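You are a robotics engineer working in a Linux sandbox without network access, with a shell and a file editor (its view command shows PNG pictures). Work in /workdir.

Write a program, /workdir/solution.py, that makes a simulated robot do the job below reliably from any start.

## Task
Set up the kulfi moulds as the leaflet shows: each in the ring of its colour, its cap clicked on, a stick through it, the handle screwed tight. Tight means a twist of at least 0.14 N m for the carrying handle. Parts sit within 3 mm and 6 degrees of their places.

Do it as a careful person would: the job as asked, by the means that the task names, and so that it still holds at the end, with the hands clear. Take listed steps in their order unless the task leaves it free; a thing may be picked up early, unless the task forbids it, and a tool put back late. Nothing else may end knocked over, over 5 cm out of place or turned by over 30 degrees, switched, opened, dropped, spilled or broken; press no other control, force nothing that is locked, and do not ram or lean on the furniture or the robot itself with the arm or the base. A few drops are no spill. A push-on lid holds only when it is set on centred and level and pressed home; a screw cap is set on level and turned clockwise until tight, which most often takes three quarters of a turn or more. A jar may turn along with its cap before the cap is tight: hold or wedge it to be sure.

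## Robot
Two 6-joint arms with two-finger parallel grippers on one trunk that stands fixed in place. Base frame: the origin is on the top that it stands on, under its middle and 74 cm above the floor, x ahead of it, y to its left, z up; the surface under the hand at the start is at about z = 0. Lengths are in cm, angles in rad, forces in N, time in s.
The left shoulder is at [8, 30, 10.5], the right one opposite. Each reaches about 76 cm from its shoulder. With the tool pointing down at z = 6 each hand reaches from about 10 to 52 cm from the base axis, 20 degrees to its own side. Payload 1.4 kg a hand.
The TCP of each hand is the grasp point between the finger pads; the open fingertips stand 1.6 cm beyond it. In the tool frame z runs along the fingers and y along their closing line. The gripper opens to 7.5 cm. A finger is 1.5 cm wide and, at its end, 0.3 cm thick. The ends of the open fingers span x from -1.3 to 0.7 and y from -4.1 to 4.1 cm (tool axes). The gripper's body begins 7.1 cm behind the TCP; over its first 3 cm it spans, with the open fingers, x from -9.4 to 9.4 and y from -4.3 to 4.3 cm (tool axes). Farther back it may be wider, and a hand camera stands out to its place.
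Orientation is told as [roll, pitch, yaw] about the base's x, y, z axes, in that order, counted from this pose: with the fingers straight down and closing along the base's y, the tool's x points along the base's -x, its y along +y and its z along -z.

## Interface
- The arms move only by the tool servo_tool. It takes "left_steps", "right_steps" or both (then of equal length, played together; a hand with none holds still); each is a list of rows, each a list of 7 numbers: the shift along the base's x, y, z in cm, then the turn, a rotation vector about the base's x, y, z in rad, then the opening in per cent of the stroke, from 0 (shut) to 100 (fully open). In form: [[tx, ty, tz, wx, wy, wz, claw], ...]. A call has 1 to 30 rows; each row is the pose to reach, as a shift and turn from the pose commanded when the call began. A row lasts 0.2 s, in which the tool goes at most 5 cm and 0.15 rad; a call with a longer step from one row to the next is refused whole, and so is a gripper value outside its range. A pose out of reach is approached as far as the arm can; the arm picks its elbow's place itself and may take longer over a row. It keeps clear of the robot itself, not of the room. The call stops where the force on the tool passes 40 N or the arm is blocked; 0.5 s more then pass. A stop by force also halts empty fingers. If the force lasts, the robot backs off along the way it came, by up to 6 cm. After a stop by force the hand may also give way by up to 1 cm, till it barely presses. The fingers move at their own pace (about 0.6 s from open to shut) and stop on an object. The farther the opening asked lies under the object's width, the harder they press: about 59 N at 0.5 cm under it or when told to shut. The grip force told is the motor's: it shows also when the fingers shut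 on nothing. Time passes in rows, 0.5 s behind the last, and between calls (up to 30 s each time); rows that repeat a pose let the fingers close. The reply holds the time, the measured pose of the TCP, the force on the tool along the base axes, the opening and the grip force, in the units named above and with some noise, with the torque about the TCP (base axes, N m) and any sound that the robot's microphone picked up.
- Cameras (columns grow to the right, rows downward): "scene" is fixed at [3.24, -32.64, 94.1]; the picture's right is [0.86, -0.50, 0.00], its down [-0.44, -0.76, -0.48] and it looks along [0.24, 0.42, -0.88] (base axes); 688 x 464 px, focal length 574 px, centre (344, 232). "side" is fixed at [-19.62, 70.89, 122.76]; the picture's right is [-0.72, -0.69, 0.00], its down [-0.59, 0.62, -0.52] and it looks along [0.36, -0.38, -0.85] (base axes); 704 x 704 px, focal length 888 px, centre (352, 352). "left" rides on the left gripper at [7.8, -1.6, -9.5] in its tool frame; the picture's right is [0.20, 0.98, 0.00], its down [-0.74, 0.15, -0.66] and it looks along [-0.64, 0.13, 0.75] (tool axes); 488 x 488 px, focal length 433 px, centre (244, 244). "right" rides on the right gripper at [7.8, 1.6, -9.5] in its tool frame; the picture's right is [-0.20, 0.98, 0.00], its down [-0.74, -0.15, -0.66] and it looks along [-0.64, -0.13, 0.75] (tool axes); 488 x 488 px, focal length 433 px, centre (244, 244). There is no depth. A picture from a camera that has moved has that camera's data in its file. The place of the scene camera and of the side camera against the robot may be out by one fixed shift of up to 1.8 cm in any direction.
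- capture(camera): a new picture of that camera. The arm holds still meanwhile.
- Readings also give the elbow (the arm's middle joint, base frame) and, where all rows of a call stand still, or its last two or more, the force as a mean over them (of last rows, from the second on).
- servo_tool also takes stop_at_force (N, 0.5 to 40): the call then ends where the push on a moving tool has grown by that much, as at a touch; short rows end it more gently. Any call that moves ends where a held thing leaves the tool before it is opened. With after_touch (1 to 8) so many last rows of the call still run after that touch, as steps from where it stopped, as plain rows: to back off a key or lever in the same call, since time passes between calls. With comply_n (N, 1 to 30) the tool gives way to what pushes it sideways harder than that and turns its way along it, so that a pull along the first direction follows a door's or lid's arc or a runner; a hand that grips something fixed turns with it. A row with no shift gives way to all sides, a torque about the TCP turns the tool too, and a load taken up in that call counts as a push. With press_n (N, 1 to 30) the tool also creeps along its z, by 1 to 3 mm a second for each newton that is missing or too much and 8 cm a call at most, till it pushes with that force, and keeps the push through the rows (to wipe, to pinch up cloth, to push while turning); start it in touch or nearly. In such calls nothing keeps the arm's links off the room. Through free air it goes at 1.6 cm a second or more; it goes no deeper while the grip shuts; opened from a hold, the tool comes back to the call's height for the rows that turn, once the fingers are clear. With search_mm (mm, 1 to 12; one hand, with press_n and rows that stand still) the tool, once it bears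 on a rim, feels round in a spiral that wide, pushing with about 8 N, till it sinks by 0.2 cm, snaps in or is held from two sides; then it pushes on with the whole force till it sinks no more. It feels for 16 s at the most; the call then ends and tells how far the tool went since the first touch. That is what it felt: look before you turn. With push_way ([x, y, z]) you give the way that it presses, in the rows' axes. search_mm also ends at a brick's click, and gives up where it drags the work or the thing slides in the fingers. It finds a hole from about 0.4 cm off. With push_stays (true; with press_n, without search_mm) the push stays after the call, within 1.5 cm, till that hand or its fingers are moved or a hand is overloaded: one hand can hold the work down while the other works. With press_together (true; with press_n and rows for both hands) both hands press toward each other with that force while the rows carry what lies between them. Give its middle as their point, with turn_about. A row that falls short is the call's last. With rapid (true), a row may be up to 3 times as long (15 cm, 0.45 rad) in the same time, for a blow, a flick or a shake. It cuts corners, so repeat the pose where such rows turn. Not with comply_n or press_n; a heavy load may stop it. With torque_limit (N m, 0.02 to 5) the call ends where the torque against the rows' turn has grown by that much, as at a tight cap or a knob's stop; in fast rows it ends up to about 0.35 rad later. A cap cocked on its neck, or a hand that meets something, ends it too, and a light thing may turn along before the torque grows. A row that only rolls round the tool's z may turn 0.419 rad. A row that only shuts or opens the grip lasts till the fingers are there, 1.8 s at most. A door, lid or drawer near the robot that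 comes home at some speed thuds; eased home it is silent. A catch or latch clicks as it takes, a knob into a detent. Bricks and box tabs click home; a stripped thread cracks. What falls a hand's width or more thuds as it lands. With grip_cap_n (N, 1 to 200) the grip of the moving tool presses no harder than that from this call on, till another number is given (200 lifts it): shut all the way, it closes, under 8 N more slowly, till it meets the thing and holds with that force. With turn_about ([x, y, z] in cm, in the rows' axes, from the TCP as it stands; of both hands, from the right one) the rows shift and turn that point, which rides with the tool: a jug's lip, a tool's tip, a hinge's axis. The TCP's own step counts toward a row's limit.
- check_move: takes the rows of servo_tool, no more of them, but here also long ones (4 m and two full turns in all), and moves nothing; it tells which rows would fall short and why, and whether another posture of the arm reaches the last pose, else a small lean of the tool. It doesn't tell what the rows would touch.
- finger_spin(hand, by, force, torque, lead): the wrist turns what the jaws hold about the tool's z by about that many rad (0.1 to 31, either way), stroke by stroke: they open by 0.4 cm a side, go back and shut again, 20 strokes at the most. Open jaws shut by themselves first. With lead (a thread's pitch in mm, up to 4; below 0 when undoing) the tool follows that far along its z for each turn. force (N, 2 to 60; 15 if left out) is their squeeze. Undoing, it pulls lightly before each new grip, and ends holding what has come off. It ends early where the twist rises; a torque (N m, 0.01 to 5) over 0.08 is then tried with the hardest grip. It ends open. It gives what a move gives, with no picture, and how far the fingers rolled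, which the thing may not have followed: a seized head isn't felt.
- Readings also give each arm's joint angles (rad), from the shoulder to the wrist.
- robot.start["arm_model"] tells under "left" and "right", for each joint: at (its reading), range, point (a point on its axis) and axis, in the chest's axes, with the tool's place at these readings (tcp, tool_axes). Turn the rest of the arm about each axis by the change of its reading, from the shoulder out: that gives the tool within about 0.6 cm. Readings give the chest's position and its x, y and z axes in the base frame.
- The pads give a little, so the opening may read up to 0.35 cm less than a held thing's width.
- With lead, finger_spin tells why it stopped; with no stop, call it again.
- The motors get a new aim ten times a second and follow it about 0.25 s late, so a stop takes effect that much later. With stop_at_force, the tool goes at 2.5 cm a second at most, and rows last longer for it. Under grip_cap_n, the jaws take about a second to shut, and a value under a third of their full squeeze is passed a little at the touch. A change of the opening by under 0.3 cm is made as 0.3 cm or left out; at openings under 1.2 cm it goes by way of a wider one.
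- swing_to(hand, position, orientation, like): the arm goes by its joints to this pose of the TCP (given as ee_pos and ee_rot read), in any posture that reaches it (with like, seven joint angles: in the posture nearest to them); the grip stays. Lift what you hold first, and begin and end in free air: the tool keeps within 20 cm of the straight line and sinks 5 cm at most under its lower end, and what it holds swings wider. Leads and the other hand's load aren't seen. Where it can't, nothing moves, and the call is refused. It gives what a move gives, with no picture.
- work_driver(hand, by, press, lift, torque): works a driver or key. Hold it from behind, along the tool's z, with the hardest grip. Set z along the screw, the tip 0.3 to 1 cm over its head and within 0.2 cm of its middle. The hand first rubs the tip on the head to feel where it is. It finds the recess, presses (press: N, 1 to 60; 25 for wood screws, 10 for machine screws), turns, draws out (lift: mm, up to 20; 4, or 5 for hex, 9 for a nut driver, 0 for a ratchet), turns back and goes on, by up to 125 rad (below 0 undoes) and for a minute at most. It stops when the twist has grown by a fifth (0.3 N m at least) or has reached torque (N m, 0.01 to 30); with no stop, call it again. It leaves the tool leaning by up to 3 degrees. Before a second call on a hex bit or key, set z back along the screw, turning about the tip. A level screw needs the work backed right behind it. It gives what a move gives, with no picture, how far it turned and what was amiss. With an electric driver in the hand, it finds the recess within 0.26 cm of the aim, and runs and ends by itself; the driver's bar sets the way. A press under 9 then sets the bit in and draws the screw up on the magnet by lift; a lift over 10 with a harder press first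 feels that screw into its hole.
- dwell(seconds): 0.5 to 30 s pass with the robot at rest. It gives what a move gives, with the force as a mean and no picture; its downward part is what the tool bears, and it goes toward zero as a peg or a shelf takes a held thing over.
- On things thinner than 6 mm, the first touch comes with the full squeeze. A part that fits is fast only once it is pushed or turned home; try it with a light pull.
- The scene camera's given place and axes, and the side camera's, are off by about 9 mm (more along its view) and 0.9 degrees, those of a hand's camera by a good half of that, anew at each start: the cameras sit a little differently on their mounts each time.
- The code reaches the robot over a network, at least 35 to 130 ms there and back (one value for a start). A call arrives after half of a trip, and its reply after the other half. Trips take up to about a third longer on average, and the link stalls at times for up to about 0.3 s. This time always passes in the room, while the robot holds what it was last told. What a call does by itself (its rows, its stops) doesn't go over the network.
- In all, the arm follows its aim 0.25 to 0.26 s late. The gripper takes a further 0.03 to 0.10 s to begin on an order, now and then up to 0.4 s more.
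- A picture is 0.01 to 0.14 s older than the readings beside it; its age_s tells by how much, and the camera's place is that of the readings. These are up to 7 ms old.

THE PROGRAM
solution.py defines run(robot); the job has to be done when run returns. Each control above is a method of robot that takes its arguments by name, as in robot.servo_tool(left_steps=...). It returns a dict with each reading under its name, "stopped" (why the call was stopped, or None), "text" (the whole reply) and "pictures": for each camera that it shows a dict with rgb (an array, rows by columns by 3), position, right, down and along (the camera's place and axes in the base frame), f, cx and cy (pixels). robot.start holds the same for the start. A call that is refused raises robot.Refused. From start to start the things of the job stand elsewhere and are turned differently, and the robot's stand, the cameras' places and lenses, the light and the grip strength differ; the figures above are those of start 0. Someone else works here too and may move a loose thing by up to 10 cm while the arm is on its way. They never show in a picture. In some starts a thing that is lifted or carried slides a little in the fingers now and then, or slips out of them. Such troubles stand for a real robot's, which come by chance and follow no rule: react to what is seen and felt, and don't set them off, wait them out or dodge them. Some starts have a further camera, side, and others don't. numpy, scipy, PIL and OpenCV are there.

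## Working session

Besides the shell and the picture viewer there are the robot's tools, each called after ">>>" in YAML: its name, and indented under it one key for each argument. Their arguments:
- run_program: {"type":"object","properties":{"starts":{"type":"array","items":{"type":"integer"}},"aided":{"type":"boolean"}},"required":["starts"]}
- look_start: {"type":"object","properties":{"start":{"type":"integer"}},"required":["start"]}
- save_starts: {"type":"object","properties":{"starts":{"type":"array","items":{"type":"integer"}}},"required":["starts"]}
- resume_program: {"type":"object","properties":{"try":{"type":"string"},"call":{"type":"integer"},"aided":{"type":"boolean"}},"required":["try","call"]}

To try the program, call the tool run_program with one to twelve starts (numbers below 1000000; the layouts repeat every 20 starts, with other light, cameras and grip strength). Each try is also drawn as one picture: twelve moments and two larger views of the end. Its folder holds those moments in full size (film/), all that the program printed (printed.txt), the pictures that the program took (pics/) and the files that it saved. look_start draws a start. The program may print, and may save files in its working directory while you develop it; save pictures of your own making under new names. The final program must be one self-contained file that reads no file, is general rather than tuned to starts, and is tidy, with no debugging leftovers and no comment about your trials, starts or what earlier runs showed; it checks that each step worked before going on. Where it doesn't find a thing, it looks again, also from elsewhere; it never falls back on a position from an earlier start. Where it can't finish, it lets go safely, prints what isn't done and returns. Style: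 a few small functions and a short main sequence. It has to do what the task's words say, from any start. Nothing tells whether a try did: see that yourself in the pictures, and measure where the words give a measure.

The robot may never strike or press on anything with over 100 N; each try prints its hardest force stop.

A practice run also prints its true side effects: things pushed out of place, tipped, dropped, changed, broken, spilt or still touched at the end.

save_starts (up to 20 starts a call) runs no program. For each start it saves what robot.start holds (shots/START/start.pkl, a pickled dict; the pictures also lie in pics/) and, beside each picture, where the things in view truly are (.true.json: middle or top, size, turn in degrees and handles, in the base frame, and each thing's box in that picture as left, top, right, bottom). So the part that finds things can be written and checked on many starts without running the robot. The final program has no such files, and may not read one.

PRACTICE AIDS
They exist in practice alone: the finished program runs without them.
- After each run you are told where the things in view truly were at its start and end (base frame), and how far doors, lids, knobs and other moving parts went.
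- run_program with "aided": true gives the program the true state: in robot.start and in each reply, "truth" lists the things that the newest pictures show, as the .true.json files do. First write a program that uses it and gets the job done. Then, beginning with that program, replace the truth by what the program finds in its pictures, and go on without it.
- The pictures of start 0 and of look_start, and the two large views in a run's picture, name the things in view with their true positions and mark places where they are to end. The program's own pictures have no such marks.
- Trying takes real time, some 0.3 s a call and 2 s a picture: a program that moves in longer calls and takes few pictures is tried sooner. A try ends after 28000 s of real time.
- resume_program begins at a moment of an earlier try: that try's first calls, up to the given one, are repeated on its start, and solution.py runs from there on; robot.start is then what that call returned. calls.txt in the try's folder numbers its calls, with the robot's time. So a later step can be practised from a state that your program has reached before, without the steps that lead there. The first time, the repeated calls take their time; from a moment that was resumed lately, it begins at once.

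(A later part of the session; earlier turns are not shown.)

```bash
cd /workdir && ls && ls src dev && wc -l src/* && cat src/10_geometry.py src/20_arm.py
```

```text
dev
pics
runs
shots
solution.py
src
start0
v
dev:
base0.py
base1.py
c10.py
c2.py
c3.py
c4.py
c5.py
c6.py
c7.py
c8.py
c9.py
c9b.py
cal.pkl
cal1.py
col1.py
col2.py
col3.py
cover.py
d1.py
d2.py
dyn.py
e1.py
e2.py
e3.py
e4.py
e5.py
e6.py
e7.py
e8.py
f3.py
f4.py
f5.py
f6.py
fake.py
fing.py
fing2.py
k1.py
kin0.py
lag.py
lib.py
lm.py
mont.py
s1.py
stiff.py
t1.py
t2.py
t3.py
vis0.py
vis1.py
xp.py

src:
10_geometry.py
20_arm.py
30_room.py
40_vision.py
45_eyes.py
50_things.py
  147 src/10_geometry.py
  115 src/20_arm.py
  118 src/30_room.py
  208 src/40_vision.py
   79 src/45_eyes.py
  104 src/50_things.py
  771 total
"""Sets up the kulfi moulds: moulds into their rings, caps on, sticks in, handle screwed tight.

Lengths are in cm and angles in rad. A pose is a 4 x 4 matrix in the base frame.
"""
import copy

import cv2
import numpy as np
from scipy.optimize import linear_sum_assignment
from scipy.spatial.transform import Rotation

UP = np.array([0.0, 0.0, 1.0])
DEG = np.pi / 180


# ---------------------------------------------------------------- geometry

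def unit(v):
    return v / np.maximum(np.linalg.norm(v, axis=-1, keepdims=True), 1e-12)


def grid(*axes):
    return np.stack(np.meshgrid(*axes, indexing="ij"), -1).reshape(-1, len(axes))


def shift(p):
    p = np.asarray(p, float)
    pose = np.tile(np.eye(4), p.shape[:-1] + (1, 1))
    pose[..., :3, 3] = p
    return pose


def turn(axis, angle):
    """Rotation about the x (0), y (1) or z (2) axis."""
    angle = np.asarray(angle, float)
    i, j = (axis + 1) % 3, (axis + 2) % 3
    pose = np.tile(np.eye(4), angle.shape + (1, 1))
    pose[..., i, i] = pose[..., j, j] = np.cos(angle)
    pose[..., j, i], pose[..., i, j] = np.sin(angle), -np.sin(angle)
    return pose


def twist(x):
    """The pose that a shift and a rotation vector make."""
    pose = np.eye(4)
    pose[:3, :3], pose[:3, 3] = cv2.Rodrigues(np.array(x[3:6], float))[0], x[:3]
    return pose


def rotvec(pose):
    return Rotation.from_matrix(pose[..., :3, :3]).as_rotvec()


def pos(pose):
    return pose[..., :3, 3]


def apply(pose, points):
    return points @ np.swapaxes(pose[..., :3, :3], -1, -2) + pos(pose)[..., None, :]


def inv(pose):
    return np.linalg.inv(pose)


def nudged(pose, x):
    """The pose, shifted along and turned about the base's axes at its own origin."""
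    return shift(pos(pose)) @ twist(x) @ shift(-pos(pose)) @ pose


def difference(a, b):
    """The shift and turn from pose b to pose a."""
    return np.concatenate([pos(a) - pos(b), rotvec(a @ inv(b))], -1)


def standing(p, axis=UP):
    """The pose at p whose z points along axis."""
    normal = np.cross(UP, axis)
    return twist([*p, *(unit(normal + [1e-9, 0, 0]) * np.arctan2(np.linalg.norm(normal), axis[2]))])


def hand_pose(heading, tilt):
    """Tool axes with the camera behind the fingers, which point down and by tilt along the heading."""
    return turn(2, heading) @ turn(1, np.pi - np.asarray(tilt))


def between(a, b, shares):
    """Poses on the straight line from a to b."""
    w = rotvec(b @ inv(a))
    poses = np.array([twist([0, 0, 0, *(w * s)]) @ a for s in shares])
    poses[:, :3, 3] = pos(a) + np.outer(shares, pos(b) - pos(a))
    return poses


# ---------------------------------------------------------------- kinematics

BASES = {"left": shift([6, 30, 10.5]), "right": shift([6, -30, 10.5])}
LOWER = np.array([-2.58, -1.53, 0.035, -1.535, -1.535, -2.059])
UPPER = np.array([2.58, 2.059, 3.054, 1.535, 1.535, 2.059])
UPPER_ARM, FOREARM, WRIST, HAND = 26.4, np.array([24.5, 0, 6.0]), 7.4, np.array([4.4, 0, 16.63])


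def links(base, q):
    """Frames of the shoulder, elbow, wrist pitch joint, wrist centre and tool."""
    shoulder = base @ turn(2, q[..., 0]) @ shift([2, 0, 0]) @ turn(1, q[..., 1])
    elbow = shoulder @ shift(UPPER_ARM * UP) @ turn(1, q[..., 2] - np.pi / 2)
    pitch = elbow @ shift(FOREARM) @ turn(1, q[..., 3])
    wrist = pitch @ shift([WRIST, 0, 0])
    tool = wrist @ turn(2, q[..., 4]) @ turn(1, np.pi / 2) @ turn(2, q[..., 5]) @ shift(HAND)
    return shoulder, elbow, pitch, wrist, tool


def forward(base, q):
    return links(base, q)[-1]


def inverse(base, pose):
    """Joint angles for tool poses; they lie outside the limits where a pose is out of reach."""
    pose = inv(base) @ pose
    x, z, w = pose[..., :3, 0], pose[..., :3, 2], pos(pose @ shift(-HAND))
    azimuth = np.arctan2(w[..., 1], w[..., 0])
    out = turn(2, azimuth)[..., :3, 0]
    pitch = np.arctan2(-z[..., 2], (z * out).sum(-1))
    yaw = np.arcsin(np.clip((z * np.cross(UP, out)).sum(-1), -1, 1))
    r = np.hypot(w[..., 0], w[..., 1]) - 2 - WRIST * np.cos(pitch)
    h = w[..., 2] + WRIST * np.sin(pitch)
    d = np.hypot(r, h)
    lean = np.arctan2(r, h) - np.arccos(np.clip((UPPER_ARM**2 + d**2 - FOREARM @ FOREARM) / (2 * UPPER_ARM * d), -1, 1))
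    fore = np.arctan2(UPPER_ARM * np.cos(lean) - h, r - UPPER_ARM * np.sin(lean)) + np.arctan2(FOREARM[2], FOREARM[0])
    elbow = np.where(d < UPPER_ARM + np.linalg.norm(FOREARM) - 0.5, fore - lean + np.pi / 2, -1.0)
    back = -np.sin(pitch)[..., None] * out - np.cos(pitch)[..., None] * UP
    roll = np.arctan2((np.cross(back, x) * z).sum(-1), (back * x).sum(-1))
    return np.stack([azimuth, lean, elbow, pitch - fore, yaw, roll], -1)


def droop(q):
    """How far gravity takes the joints beyond their readings, through the play of their gears."""
    fore = q[..., 1] + q[..., 2] - np.pi / 2
    pitch = fore + q[..., 3]
    wrist = np.cos(pitch) * (1.02 + 0.67 * np.cos(q[..., 4]))
    shoulder = 7.36 * np.sin(q[..., 1]) + 4.73 * np.cos(fore - 0.28) + wrist
    side = -0.67 * np.sin(pitch) * np.sin(q[..., 4])
    return np.stack([0 * side, 0.4 * np.tanh(shoulder / 0.4), 0 * side, 0.25 * np.tanh(wrist / 0.15), 0.27 * np.tanh(side / 0.06), 0 * side], -1) * DEG


def joint_room(q):
    return np.minimum(q - LOWER, UPPER - q).min(-1)


# ---------------------------------------------------------------- arms

FRICTION = np.array([3, 10, 12, 12, 9, 8]) * 1e-3      # how far each joint stops short of its command
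STIFFNESS = np.array([80, 80, 80, 10, 10, 10]) * 100   # N cm / rad
WRIST_LEAD = np.array([0, 0, 0, 0.55, 0.55, 0.55])     # rows by which the slower joints are led
FULL_OPENING = 7.5


def eased(n):
    shares = np.arange(1, n + 1) / n
    return shares - np.sin(2 * np.pi * shares) / 9


class Failed(Exception):
    """A step did not work."""


class Arm:
    """One arm. Joint angles are as the motors read them; poses are true ones, by the calibrated base and joint offsets."""

    def __init__(self, robot, side):
        self.robot, self.side = robot, side
        self.nominal = self.base = BASES[side]
        self.offset = np.zeros(6)
        self.opening = FULL_OPENING
        self.note(robot.start)
        self.aim = self.q

    def note(self, reply):
        side = self.side
        pose = shift(reply[side + "_ee_pos"])
        pose[:3, :3] = Rotation.from_euler("xyz", reply[side + "_ee_rot"]).as_matrix()
        self.q = inverse(self.nominal, pose @ turn(1, np.pi))
        self.width = reply[side + "_grip_width"]
        self.force = np.array(reply[side + "_force"])
        self.reply = reply

    def links(self, q):
        return links(self.base, q + self.offset + droop(q))

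    def forward(self, q):
        return self.links(q)[-1]

    def inverse(self, pose):
        q = inverse(self.base, pose) - self.offset
        return q - droop(q - droop(q))

    @property
    def pose(self):
        return self.forward(self.q)

    def jacobian(self, point):
        """Shift of a point that rides with the tool, and turn of the tool, for each joint."""
        return difference(self.forward(self.q + 1e-5 * np.eye(6)) @ shift(point), self.pose @ shift(point)).T / 1e-5

    def send(self, commands, **options):
        """Plays commanded joint angles as rows, in as many calls as it takes. False if it was stopped."""
        poses = [forward(self.nominal, self.aim)]
        for pose in forward(self.nominal, np.array(commands)):
            n = int(max(np.linalg.norm(pos(pose) - pos(poses[-1])) / 4.9, np.linalg.norm(rotvec(pose @ inv(poses[-1]))) / 0.147)) + 1
            poses.extend(between(poses[-1], pose, np.arange(1, n + 1) / n))
        for first in range(0, len(poses) - 1, 30):
            part = np.array(poses[first + 1:first + 31])
            rows = np.c_[difference(part, poses[first]), np.full(len(part), 100 * self.opening / FULL_OPENING)].tolist()
            self.note(self.robot.servo_tool(**{self.side + "_steps": rows}, **options))
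            if self.reply["stopped"] or "reach" in self.reply["text"]:
                self.aim = self.q
                return False
        self.aim = commands[-1]
        return True

    def follow(self, path, rest=1, **options):
        """Moves through joint angles, one set a row, making up for friction and for the slow wrist."""
        path = np.vstack([self.q, np.clip(path, LOWER, UPPER), np.clip(path[-1], LOWER, UPPER)])
        held, slack, commands = self.q, np.clip(self.aim - self.q, -2.5 * FRICTION, 2.5 * FRICTION), []
        for before, now, after in zip(path, path[1:], path[2:]):
            way, moves = np.sign(now - held), abs(now - held) > 1e-3
            slack = np.where(moves, way * np.maximum(way * slack, FRICTION), slack)
            held = np.where(moves, now, held)
            commands.append(held + slack + WRIST_LEAD * (after - before) / 2 * (len(path) > 3))
        commands += [held + slack] * rest
        return self.send(np.clip(commands, LOWER - 0.02, UPPER + 0.02), **options)

    def line(self, goal, step=3.0, rest=1, **options):
        """Moves the tool straight to goal, easing in and out."""
        way = difference(goal, self.pose)
        n = int(max(np.linalg.norm(way[:3]) / step, np.linalg.norm(way[3:]) / 0.09)) + 1
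        path = self.inverse(between(self.pose, goal, eased(n)))
        if joint_room(path).min() < -0.03:
            raise Failed("a straight move leaves the arm's reach")
        return self.follow(path, rest, **options)

    def settle(self, goal, point=(0, 0, 0), within=0.08, height=0.25):
        """Brings a point that rides with the tool to where goal has it; the wrist makes the last millimetres."""
        for _ in range(5):
            miss = difference(goal @ shift(point), self.pose @ shift(point))
            if np.hypot(*miss[:2]) > 0.6 or abs(miss[2]) > height or np.linalg.norm(miss[3:]) > 2.5 * DEG:
                self.line(goal, 0.6, rest=0)
            elif np.hypot(*miss[:2]) > within:
                weights = np.array([1, 1, 0.1, 2, 2, 2])
                change = np.linalg.lstsq(weights[:, None] * self.jacobian(point)[:, 3:], weights * miss, rcond=None)[0]
                self.follow(np.array([self.q + np.r_[0, 0, 0, change]]))
            else:
                return

    def press(self, force, point=(0, 0, 0), rows=4):
        """Bears down through a point that rides with the tool, by leading the soft joints."""
        bend = self.jacobian(point)[2] * -force / STIFFNESS
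        return self.send(self.aim + np.outer(np.arange(1, rows + 1) / rows, bend))

    def grip(self, opening, force=None):
        self.opening = opening
        self.send([self.aim], **({"grip_cap_n": force} if force else {}))
```

```bash
cd /workdir && cat src/30_room.py src/40_vision.py
```

```text
# ---------------------------------------------------------------- keeping clear

# Balls (x, y, z, radius) that cover the robot. A finger's y counts outward from its pad.
FINGER_BALLS = np.array([
    [0.35, 0.15, 1.3, 0.35], [-0.5, 0.15, 1.45, 0.4], [0.2, 0.3, 0.1, 0.45], [-1.2, 0.3, 0.3, 0.5],
    [0.1, 0.45, -1.4, 0.6], [-2.3, 0.45, -1.2, 0.6], [-0.2, 1.0, -3.1, 1.0], [-1.9, 1.0, -3.1, 1.0], [-3.5, 1.0, -3.3, 1.0],
    [-0.8, 2.0, -5.7, 1.8], [-3.3, 2.0, -5.7, 1.8], [-5.8, 2.0, -6.2, 1.7], [-8.2, 2.0, -6.4, 1.6]])
BODY_BALLS = np.array([
    [-1.3, 2.3, -8.6, 2.2], [-1.3, -2.3, -8.6, 2.2], [-7.5, 2.3, -8.6, 2.2], [-7.5, -2.3, -8.6, 2.2],
    [-4.4, 0, -11, 3.3], [-4.4, 0, -15.5, 3.3], [1.5, 0.8, -11.8, 1.3], [4.5, 1.2, -11, 1.4], [7.8, 1.6, -9.8, 2.3]])
LINK_BALLS = [(0, np.array([[0, 0, 0, 5.0], [0, 0, 7, 4.0], [0, 0, 14, 4.0], [0, 0, 20, 4.5]])),
              (1, np.array([[0, 0, 0, 5.5], [6, 0, 5, 4.5], [12, 0, 6, 3.5], [18, 0, 6, 3.5]])),
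              (2, np.array([[0, 0, 0, 4.5]])),
              (3, np.array([[0, 0, 3, 3.5], [0, 0, 6.5, 3.3]]))]
NO_BALLS = np.zeros((0, 4))


def carried(pose, balls):
    points = apply(pose, balls[:, :3])
    return np.concatenate([points, np.broadcast_to(balls[:, 3:], points.shape[:-1] + (1,))], -1).astype(np.float32)


def hand_balls(side, opening):
    finger = FINGER_BALLS + [0, opening / 2, 0, 0]
    return np.vstack([finger, finger * [1, -1, 1, 1], BODY_BALLS * [1, -1 if side == "left" else 1, 1, 1]])


def link_balls(frames):
    return np.concatenate([carried(frames[i], balls) for i, balls in LINK_BALLS], -2)


def posts_of(balls):
    """Upright cylinders (x, y, radius, bottom, top) round balls."""
    x, y, z, r = balls.T
    return np.c_[x, y, r, z - r, z + r]


def gap_to_posts(balls, posts):
    posts = np.asarray(posts, np.float32).reshape(-1, 5)
    gap = np.full(balls.shape[:-1], 99, np.float32)
    x, y, z, r = np.ascontiguousarray(np.moveaxis(balls, -1, 0))
    for px, py, radius, bottom, top in posts:
        side, over = np.hypot(x - px, y - py) - radius, np.maximum(z - top, bottom - z)
        gap = np.minimum(gap, np.where((side > 0) & (over > 0), np.hypot(side, over), np.maximum(side, over)))
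    return gap - r


class Room:
    """What one arm has to keep clear of: upright cylinders, a floor height, the leaflet, the robot itself."""

    FIXED = [(0, 0, 6.5, 0, 14), (-5, 0, 6, 8, 30), (-12, 0, 8, 25, 80), (6, 30, 5.5, 0, 12), (6, -30, 5.5, 0, 12)]

    def __init__(self, arm, other, posts, leaflet, floor=0.0):
        frames = links(other.side, other.q)
        robot = np.vstack([link_balls(frames), carried(frames[-1], hand_balls(other.side, other.opening)[[1, 9, 12, 14, 22, 25, 30, 31, 34]])])
        self.side, self.leaflet, self.floor = arm.side, leaflet, floor
        self.posts = np.vstack([np.reshape(posts, (-1, 5)), posts_of(robot + [0, 0, 0, 1.5])])

    def gap(self, q, opening, load=NO_BALLS):
        """The least distance between anything and the arm at joint angles q, with its load (balls in the tool frame)."""
        frames = links(self.side, q)
        hand, arm = carried(frames[-1], np.vstack([hand_balls(self.side, opening), load])), link_balls(frames)
        balls = np.concatenate([hand, arm[..., 1:, :]], -2)
        gap = np.minimum(gap_to_posts(balls, self.posts), self.leaflet.gap(balls)).min(-1)
        lowest = (hand[..., 2] - hand[..., 3]).min(-1) - self.floor
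        apart = np.linalg.norm(hand[..., None, :3] - arm[..., None, :7, :3], axis=-1) - hand[..., None, 3] - arm[..., None, :7, 3]
        return np.minimum.reduce([gap, lowest, apart.min((-1, -2)) - 1, gap_to_posts(hand, self.FIXED).min(-1)])


class Leaflet:
    """A board that leans back from its bottom edge."""

    LEAN = 28 * DEG

    def __init__(self, x, y=0.0, yaw=0.0, half_width=200.0):
        self.frame, self.half_width = inv(shift([x, y, 0]) @ turn(2, yaw)).astype(np.float32), half_width

    def gap(self, balls):
        x, y, z = np.moveaxis(apply(self.frame, balls[..., :3]), -1, 0)
        return np.maximum(z * np.sin(self.LEAN) - x * np.cos(self.LEAN), abs(y) - self.half_width) - balls[..., 3]


def joint_line(side, a, b, pace=1.0):
    """Joint angles from a to b, one a row."""
    poses = forward(side, a + np.outer(np.linspace(0, 1, 9), b - a))
    rows = np.maximum(np.linalg.norm(np.diff(pos(poses), axis=0), axis=1) / 2.9, np.linalg.norm(rotvec(poses[1:] @ inv(poses[:-1])), axis=1) / 0.085)
    return a + np.outer(eased(int(max(rows.sum(), abs(b - a).max() / 0.12) / pace) + 1), b - a)


def route(room, start, goal, opening, load, stops, margin=2.5):
    """The shortest clear way through joint space: straight, or by one or two of the stops."""
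    def length(a, b):
        return np.linalg.norm((a - b) * [1.6, 1.2, 1.2, 1, 0.8, 0.7], axis=-1)

    ends = np.array([start, goal])
    end_gaps, end_places = room.gap(ends, opening, load), pos(forward(room.side, ends))

    def clear(a, b):
        q = a[..., None, :] + np.linspace(0, 1, 22)[1:-1, None] * (b - a)[..., None, :]
        away = np.linalg.norm(pos(forward(room.side, q))[..., None, :] - end_places, axis=-1)
        return (room.gap(q, opening, load) > np.minimum(margin, (0.8 * end_gaps - 0.1 + 0.2 * away).min(-1))).all(-1)

    if clear(start, goal):
        return [goal]
    raised = [inverse(room.side, shift([*(back * unit(SHOULDER[room.side] - pos(end))[:2]), up]) @ end @ turn(1, -tilt * DEG))
              for end in forward(room.side, ends) for up in (3, 7, 12, 17) for tilt in (-20, 0, 15, 30) for back in (0, 6)]
    stops = np.vstack([raised, stops[np.argsort(length(stops, start) + length(stops, goal))[:70]]])
    stops = stops[joint_room(stops) > 0.04]
    stops = stops[room.gap(stops, opening, load) > margin * 0.6]
    first, last = stops[clear(start, stops)], stops[clear(stops, goal)]
    total = length(start, first)[:, None] + length(first[:, None], last) + length(last, goal) + 0.3 * (first[:, None] != last).any(-1)
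    i, j = np.unravel_index(np.argsort(total, axis=None)[:160], total.shape)
    for a, b in zip(np.array_split(first[i], 8), np.array_split(last[j], 8)):
        for k in np.flatnonzero(clear(a, b)):
            return [a[k], goal] if (a[k] == b[k]).all() else [a[k], b[k], goal]
    raise Failed("no clear way for the arm")


# ---------------------------------------------------------------- pictures

def camera_pose(picture):
    pose = shift(picture["position"])
    pose[:3, :3] = Rotation.from_matrix(np.array([picture["right"], picture["down"], picture["along"]]).T).as_matrix()
    return pose


def sample(image, uv):
    """The image at pixel places; 0 outside it."""
    flat = uv.reshape(-1, 2).astype(np.float32)
    rows = np.pad(flat, ((0, 256 - len(flat) % 256), (0, 0))).reshape(-1, 256, 2)
    values = cv2.remap(image, rows, None, cv2.INTER_LINEAR).reshape((-1,) + image.shape[2:])
    return values[:len(flat)].reshape(uv.shape[:-1] + image.shape[2:])


COLOURS = ["pink", "blue", "orange", "white", "yellow", "green"]     # the rings' order, counter-clockwise
SHADES = {  # lines in the plane of log(red / green) and log(blue / green), counted from the grey of the fingers
    "pink": [(0.12, 0.22), (0.5, 0.3), (0.8, 0.42), (0.55, 0.1)], "blue": [(-0.22, 0.38), (-0.9, 0.85)],
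    "orange": [(0.36, -0.18), (0.55, -0.65), (0.75, -1.4), (1.1, -0.5)], "white": [(-0.06, 0.14), (0, 0), (0.07, -0.08)],
    "yellow": [(0, -0.55), (0.2, -0.9), (0.25, -2.2)], "green": [(-0.42, -0.28), (-1, -0.85), (-0.45, -0.7)],
    "wood": [(0.09, -0.17), (0.2, -0.32), (0.32, -0.45)], "table": [(-0.2, 0.04), (-0.145, 0), (-0.1, -0.12)], "red": [(0.72, -0.03), (1.1, -0.03)]}


def shade_table():
    cells = grid(np.arange(-125, 125), np.arange(-125, 125)) * 0.02
    gaps = np.array([np.min([np.linalg.norm(cells - p, axis=1) for a, b in zip(line, line[1:]) for p in np.linspace(a, b, 12)], 0) for line in SHADES.values()])
    odds = np.exp((gaps.min(0) - gaps) / 0.025)
    return dict(zip(SHADES, (odds / odds.sum(0)).astype(np.float32).reshape(-1, 250, 250)))


SHADE_TABLE = shade_table()


def chroma(rgb):
    logs = np.log(rgb + np.float32(10))
    return logs[..., ::2] - logs[..., 1:2]


class View:
    """A picture, the pose of its camera, and the part of it that nothing known hides."""

    def __init__(self, picture, pose, grey=0):
        self.rgb, self.pose, self.f = np.asarray(picture["rgb"]), pose, picture["f"]
        self.centre = np.array([picture["cx"], picture["cy"]]) - 0.5
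        self.image = cv2.GaussianBlur(5 * (self.rgb + np.float32(4))**0.7, (0, 0), 0.85)
        self.grey, self.tints = grey, {}
        self.free = np.pad(np.ones(np.array(self.rgb.shape[:2]) - 4, np.float32), 2)

    def pixels(self, points):
        local = (points - pos(self.pose)) @ self.pose[:3, :3]
        return self.centre + self.f * local[..., :2] / np.maximum(local[..., 2:], 0.3)

    def tint(self, name):
        """How well each pixel matches one of the SHADES; white takes in all greys."""
        if not self.tints:
            smooth = cv2.blur(self.rgb.astype(np.float32), (3, 3))
            cells = tuple(np.moveaxis(np.clip((chroma(smooth) - self.grey) / 0.02 + 125.5, 0, 249).astype(int), -1, 0))
            self.tints.update({shade: table[cells] for shade, table in SHADE_TABLE.items()})
            glare = self.tints["table"] * (smooth[..., 0] > 240) * (smooth[..., 2] < 235)
            self.tints["table"], self.tints["wood"] = self.tints["table"] - glare, self.tints["wood"] + glare
        return self.tints[name]

    def tinted(self, *names):
        """This view with nothing in it but the match to some shades."""
        view = copy.copy(self)
        view.image = 60 * cv2.GaussianBlur(sum(self.tint(name) for name in names), (0, 0), 1.5)[..., None]
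        return view

    def without(self, solids, margin=3):
        """This view with convex solids, each given by points, blanked out."""
        view = copy.copy(self)
        view.free = self.free.copy()
        for points in solids:
            points = points[(points - pos(self.pose)) @ self.pose[:3, 2] > 1]
            if len(points) > 2:
                hull = cv2.convexHull(self.pixels(points).round().astype(np.int32))
                cv2.fillConvexPoly(view.free, hull, 0)
                cv2.polylines(view.free, [hull], True, 0, 2 * margin + 1)
        return view

    def edges(self, points, tangents, reach, slip=0):
        """For points of an outline: how far off the best edge lies (px), its strength, whether it is in sight, and the way searched."""
        uv = self.pixels(points)
        along = unit(self.pixels(points + 0.01 * tangents) - uv)
        across = along[:, ::-1] * [1, -1]
        steps = np.arange(-reach - 1.5, reach + 1.6, 0.5)
        lines = (uv + slip)[:, None] + across[:, None] * steps[:, None]
        profile = sum(sample(self.image, lines + k * along[:, None]) for k in (-1.5, 0, 1.5)) / 3
        clear = sample(self.free, lines) > 0.9
        slope = np.linalg.norm(profile[:, 4:] - profile[:, :-4], axis=2)
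        before, here, after, steps = slope[:, :-2], slope[:, 1:-1], slope[:, 2:], steps[3:-3]
        strength = (here >= before) * (here > after) * (clear[:, 6:] & clear[:, :-6]) * here**2 / (here**2 + 36)
        best = np.arange(len(uv)), (strength * here**0.25 * np.exp(-0.7 * (steps / reach)**2)).argmax(1)
        fine = 0.25 * (before - after)[best] / np.minimum((before + after - 2 * here)[best], -1e-3)
        seen = clear[:, clear.shape[1] // 2]
        return steps[best[1]] + np.clip(fine, -0.5, 0.5), strength[best] * seen, seen, across


def circle(radius, height, n=0):
    """Points and tangents of a circle about the z axis."""
    angles = np.linspace(0, 2 * np.pi, n or 14 + int(10 * radius), endpoint=False)
    c, s = np.cos(angles), np.sin(angles)
    return np.stack([np.c_[radius * c, radius * s, height + 0 * c], np.c_[-s, c, 0 * c]])


def segment(a, b, n=0):
    """Points and tangents of a straight edge."""
    a, b = np.asarray(a, float), np.asarray(b, float)
    n = n or 2 + int(np.linalg.norm(b - a) / 0.4)
    return np.stack([a + np.linspace(0, 1, n + 2)[1:-1, None] * (b - a), np.tile(unit(b - a), (n, 1))])


class Turned:
    """A thing made of cones (radius, height, radius, height) along its z axis, and the circles on it that show as edges.

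    A circle is (radius, height), or with two more numbers the arc that faces the eye by at least and at most so much.
    """

    def __init__(self, cones, circles):
        self.cones = np.reshape(cones, (-1, 4))
        lines = [circle(r, h) for r, h, *_ in circles]
        self.circles = np.concatenate(lines, 1)
        self.facing = np.vstack([np.tile(c[2:] or (-1, 1), (line.shape[1], 1)) for c, line in zip(circles, lines)])
        self.length = max(c[1] for c in circles)
        self.sight = np.linspace(0.05, 1, 20)**2 * (self.length + 3) + 0.1
        self.parts = [np.vstack([circle(a, low, 12)[0], circle(b, high, 12)[0]]) for a, low, b, high in self.cones]

    @property
    def silhouette(self):
        shape = copy.copy(self)
        shape.sight = np.r_[self.sight, -self.sight]
        return shape

    def inside(self, points, margin=0.0):
        x, y, z = np.moveaxis(points, -1, 0)
        within = [(abs(z - (low + high) / 2) < (high - low) / 2 + margin) & (np.hypot(x, y) < np.interp(z, [low, high], [a, b]) + margin)
                  for a, low, b, high in self.cones]
        return np.any(within + [z > np.inf], 0)

    def outline(self, eye):
        facing = (unit(self.circles[0] * [1, 1, 0]) * unit(eye - self.circles[0] * UP)).sum(1)
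        lines = [self.circles[:, (facing >= self.facing[:, 0]) & (facing <= self.facing[:, 1])]]
        for a, low, b, high in self.cones:
            cosine = (a + (b - a) * (eye[2] - low) / (high - low)) / np.hypot(*eye[:2])
            if abs(cosine) < 1 and high - low > 0.5:
                for angle in np.arctan2(eye[1], eye[0]) + np.array([-1, 1]) * np.arccos(cosine):
                    lines.append(segment([a, 0, low], [b, 0, high]) @ turn(2, -angle)[:3, :3])
        lines = np.concatenate(lines, 1)
        return lines[:, ~self.inside(lines[0][:, None] + unit(eye - lines[0])[:, None] * self.sight[:, None], -0.015).any(1)]


class Group:
    """Shapes at fixed places."""

    def __init__(self, shapes, places):
        self.members = list(zip(shapes, np.array(places, float)))

    def outline(self, eye):
        return np.concatenate([shape.outline(eye - place) + [[place], [0 * place]] for shape, place in self.members], 1)


class Edged:
    """A thing with a fixed outline."""

    def __init__(self, lines):
        self.lines = np.concatenate(lines, 1)

    def outline(self, eye):
        return self.lines


class Fit:
    """The pose of a shape that best matches the edges in some views.

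    slack: how far it may lie from the guess, along and about the base's axes. slip: how far a view may be off (px).
    support: the share of its outline in sight that has an edge. seen: how many points of the outline are in sight.
    """

    def __init__(self, shape, guess, views, slack, reaches=(8, 6, 4, 3, 2, 2), slip=0.01, start=None):
        prior = np.r_[slack, np.full(2 * len(views), slip)]**-2.0
        x = self.x = np.zeros(len(prior)) if start is None else start.copy()
        for reach in reaches:
            self.pose = nudged(guess, x)
            slopes, offsets, strengths, seen = map(np.concatenate, zip(*[self.measure(shape, views, k, reach, x) for k in range(len(views))]))
            step, scale = np.zeros(len(x)), reach
            for _ in range(5):
                weights = strengths / (1 + ((offsets - slopes @ step) / scale)**2)**2 / (0.25 * reach)**2
                information = slopes.T @ (slopes * weights[:, None]) + np.diag(prior)
                step = np.linalg.solve(information, slopes.T @ (weights * offsets) - prior * x)
                scale = max(0.75 * scale, 0.45 * reach)
            x += step
        self.pose = nudged(guess, x)
        self.spread = np.linalg.inv(information)[:6, :6]
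        self.seen = seen.sum()
        self.support = (strengths * np.exp(-0.5 * (offsets - slopes @ step)**2)).sum() / max(self.seen, 1)

    def measure(self, shape, views, k, reach, x):
        view = views[k]
        points, tangents = shape.outline(pos(inv(self.pose) @ view.pose)) @ self.pose[:3, :3].T
        offsets, strengths, seen, across = view.edges(points + pos(self.pose), tangents, reach, x[6 + 2 * k:8 + 2 * k])
        moved = view.pixels(points + pos(self.pose) + 1e-3 * np.eye(4, 3)[:, None])
        pull = ((moved[:3] - moved[3]) * across).sum(-1).T / 1e-3
        slopes = np.zeros((len(points), len(x)))
        slopes[:, :3], slopes[:, 3:6], slopes[:, 6 + 2 * k:8 + 2 * k] = pull, np.cross(points, pull), across
        return slopes, offsets, strengths, seen
```

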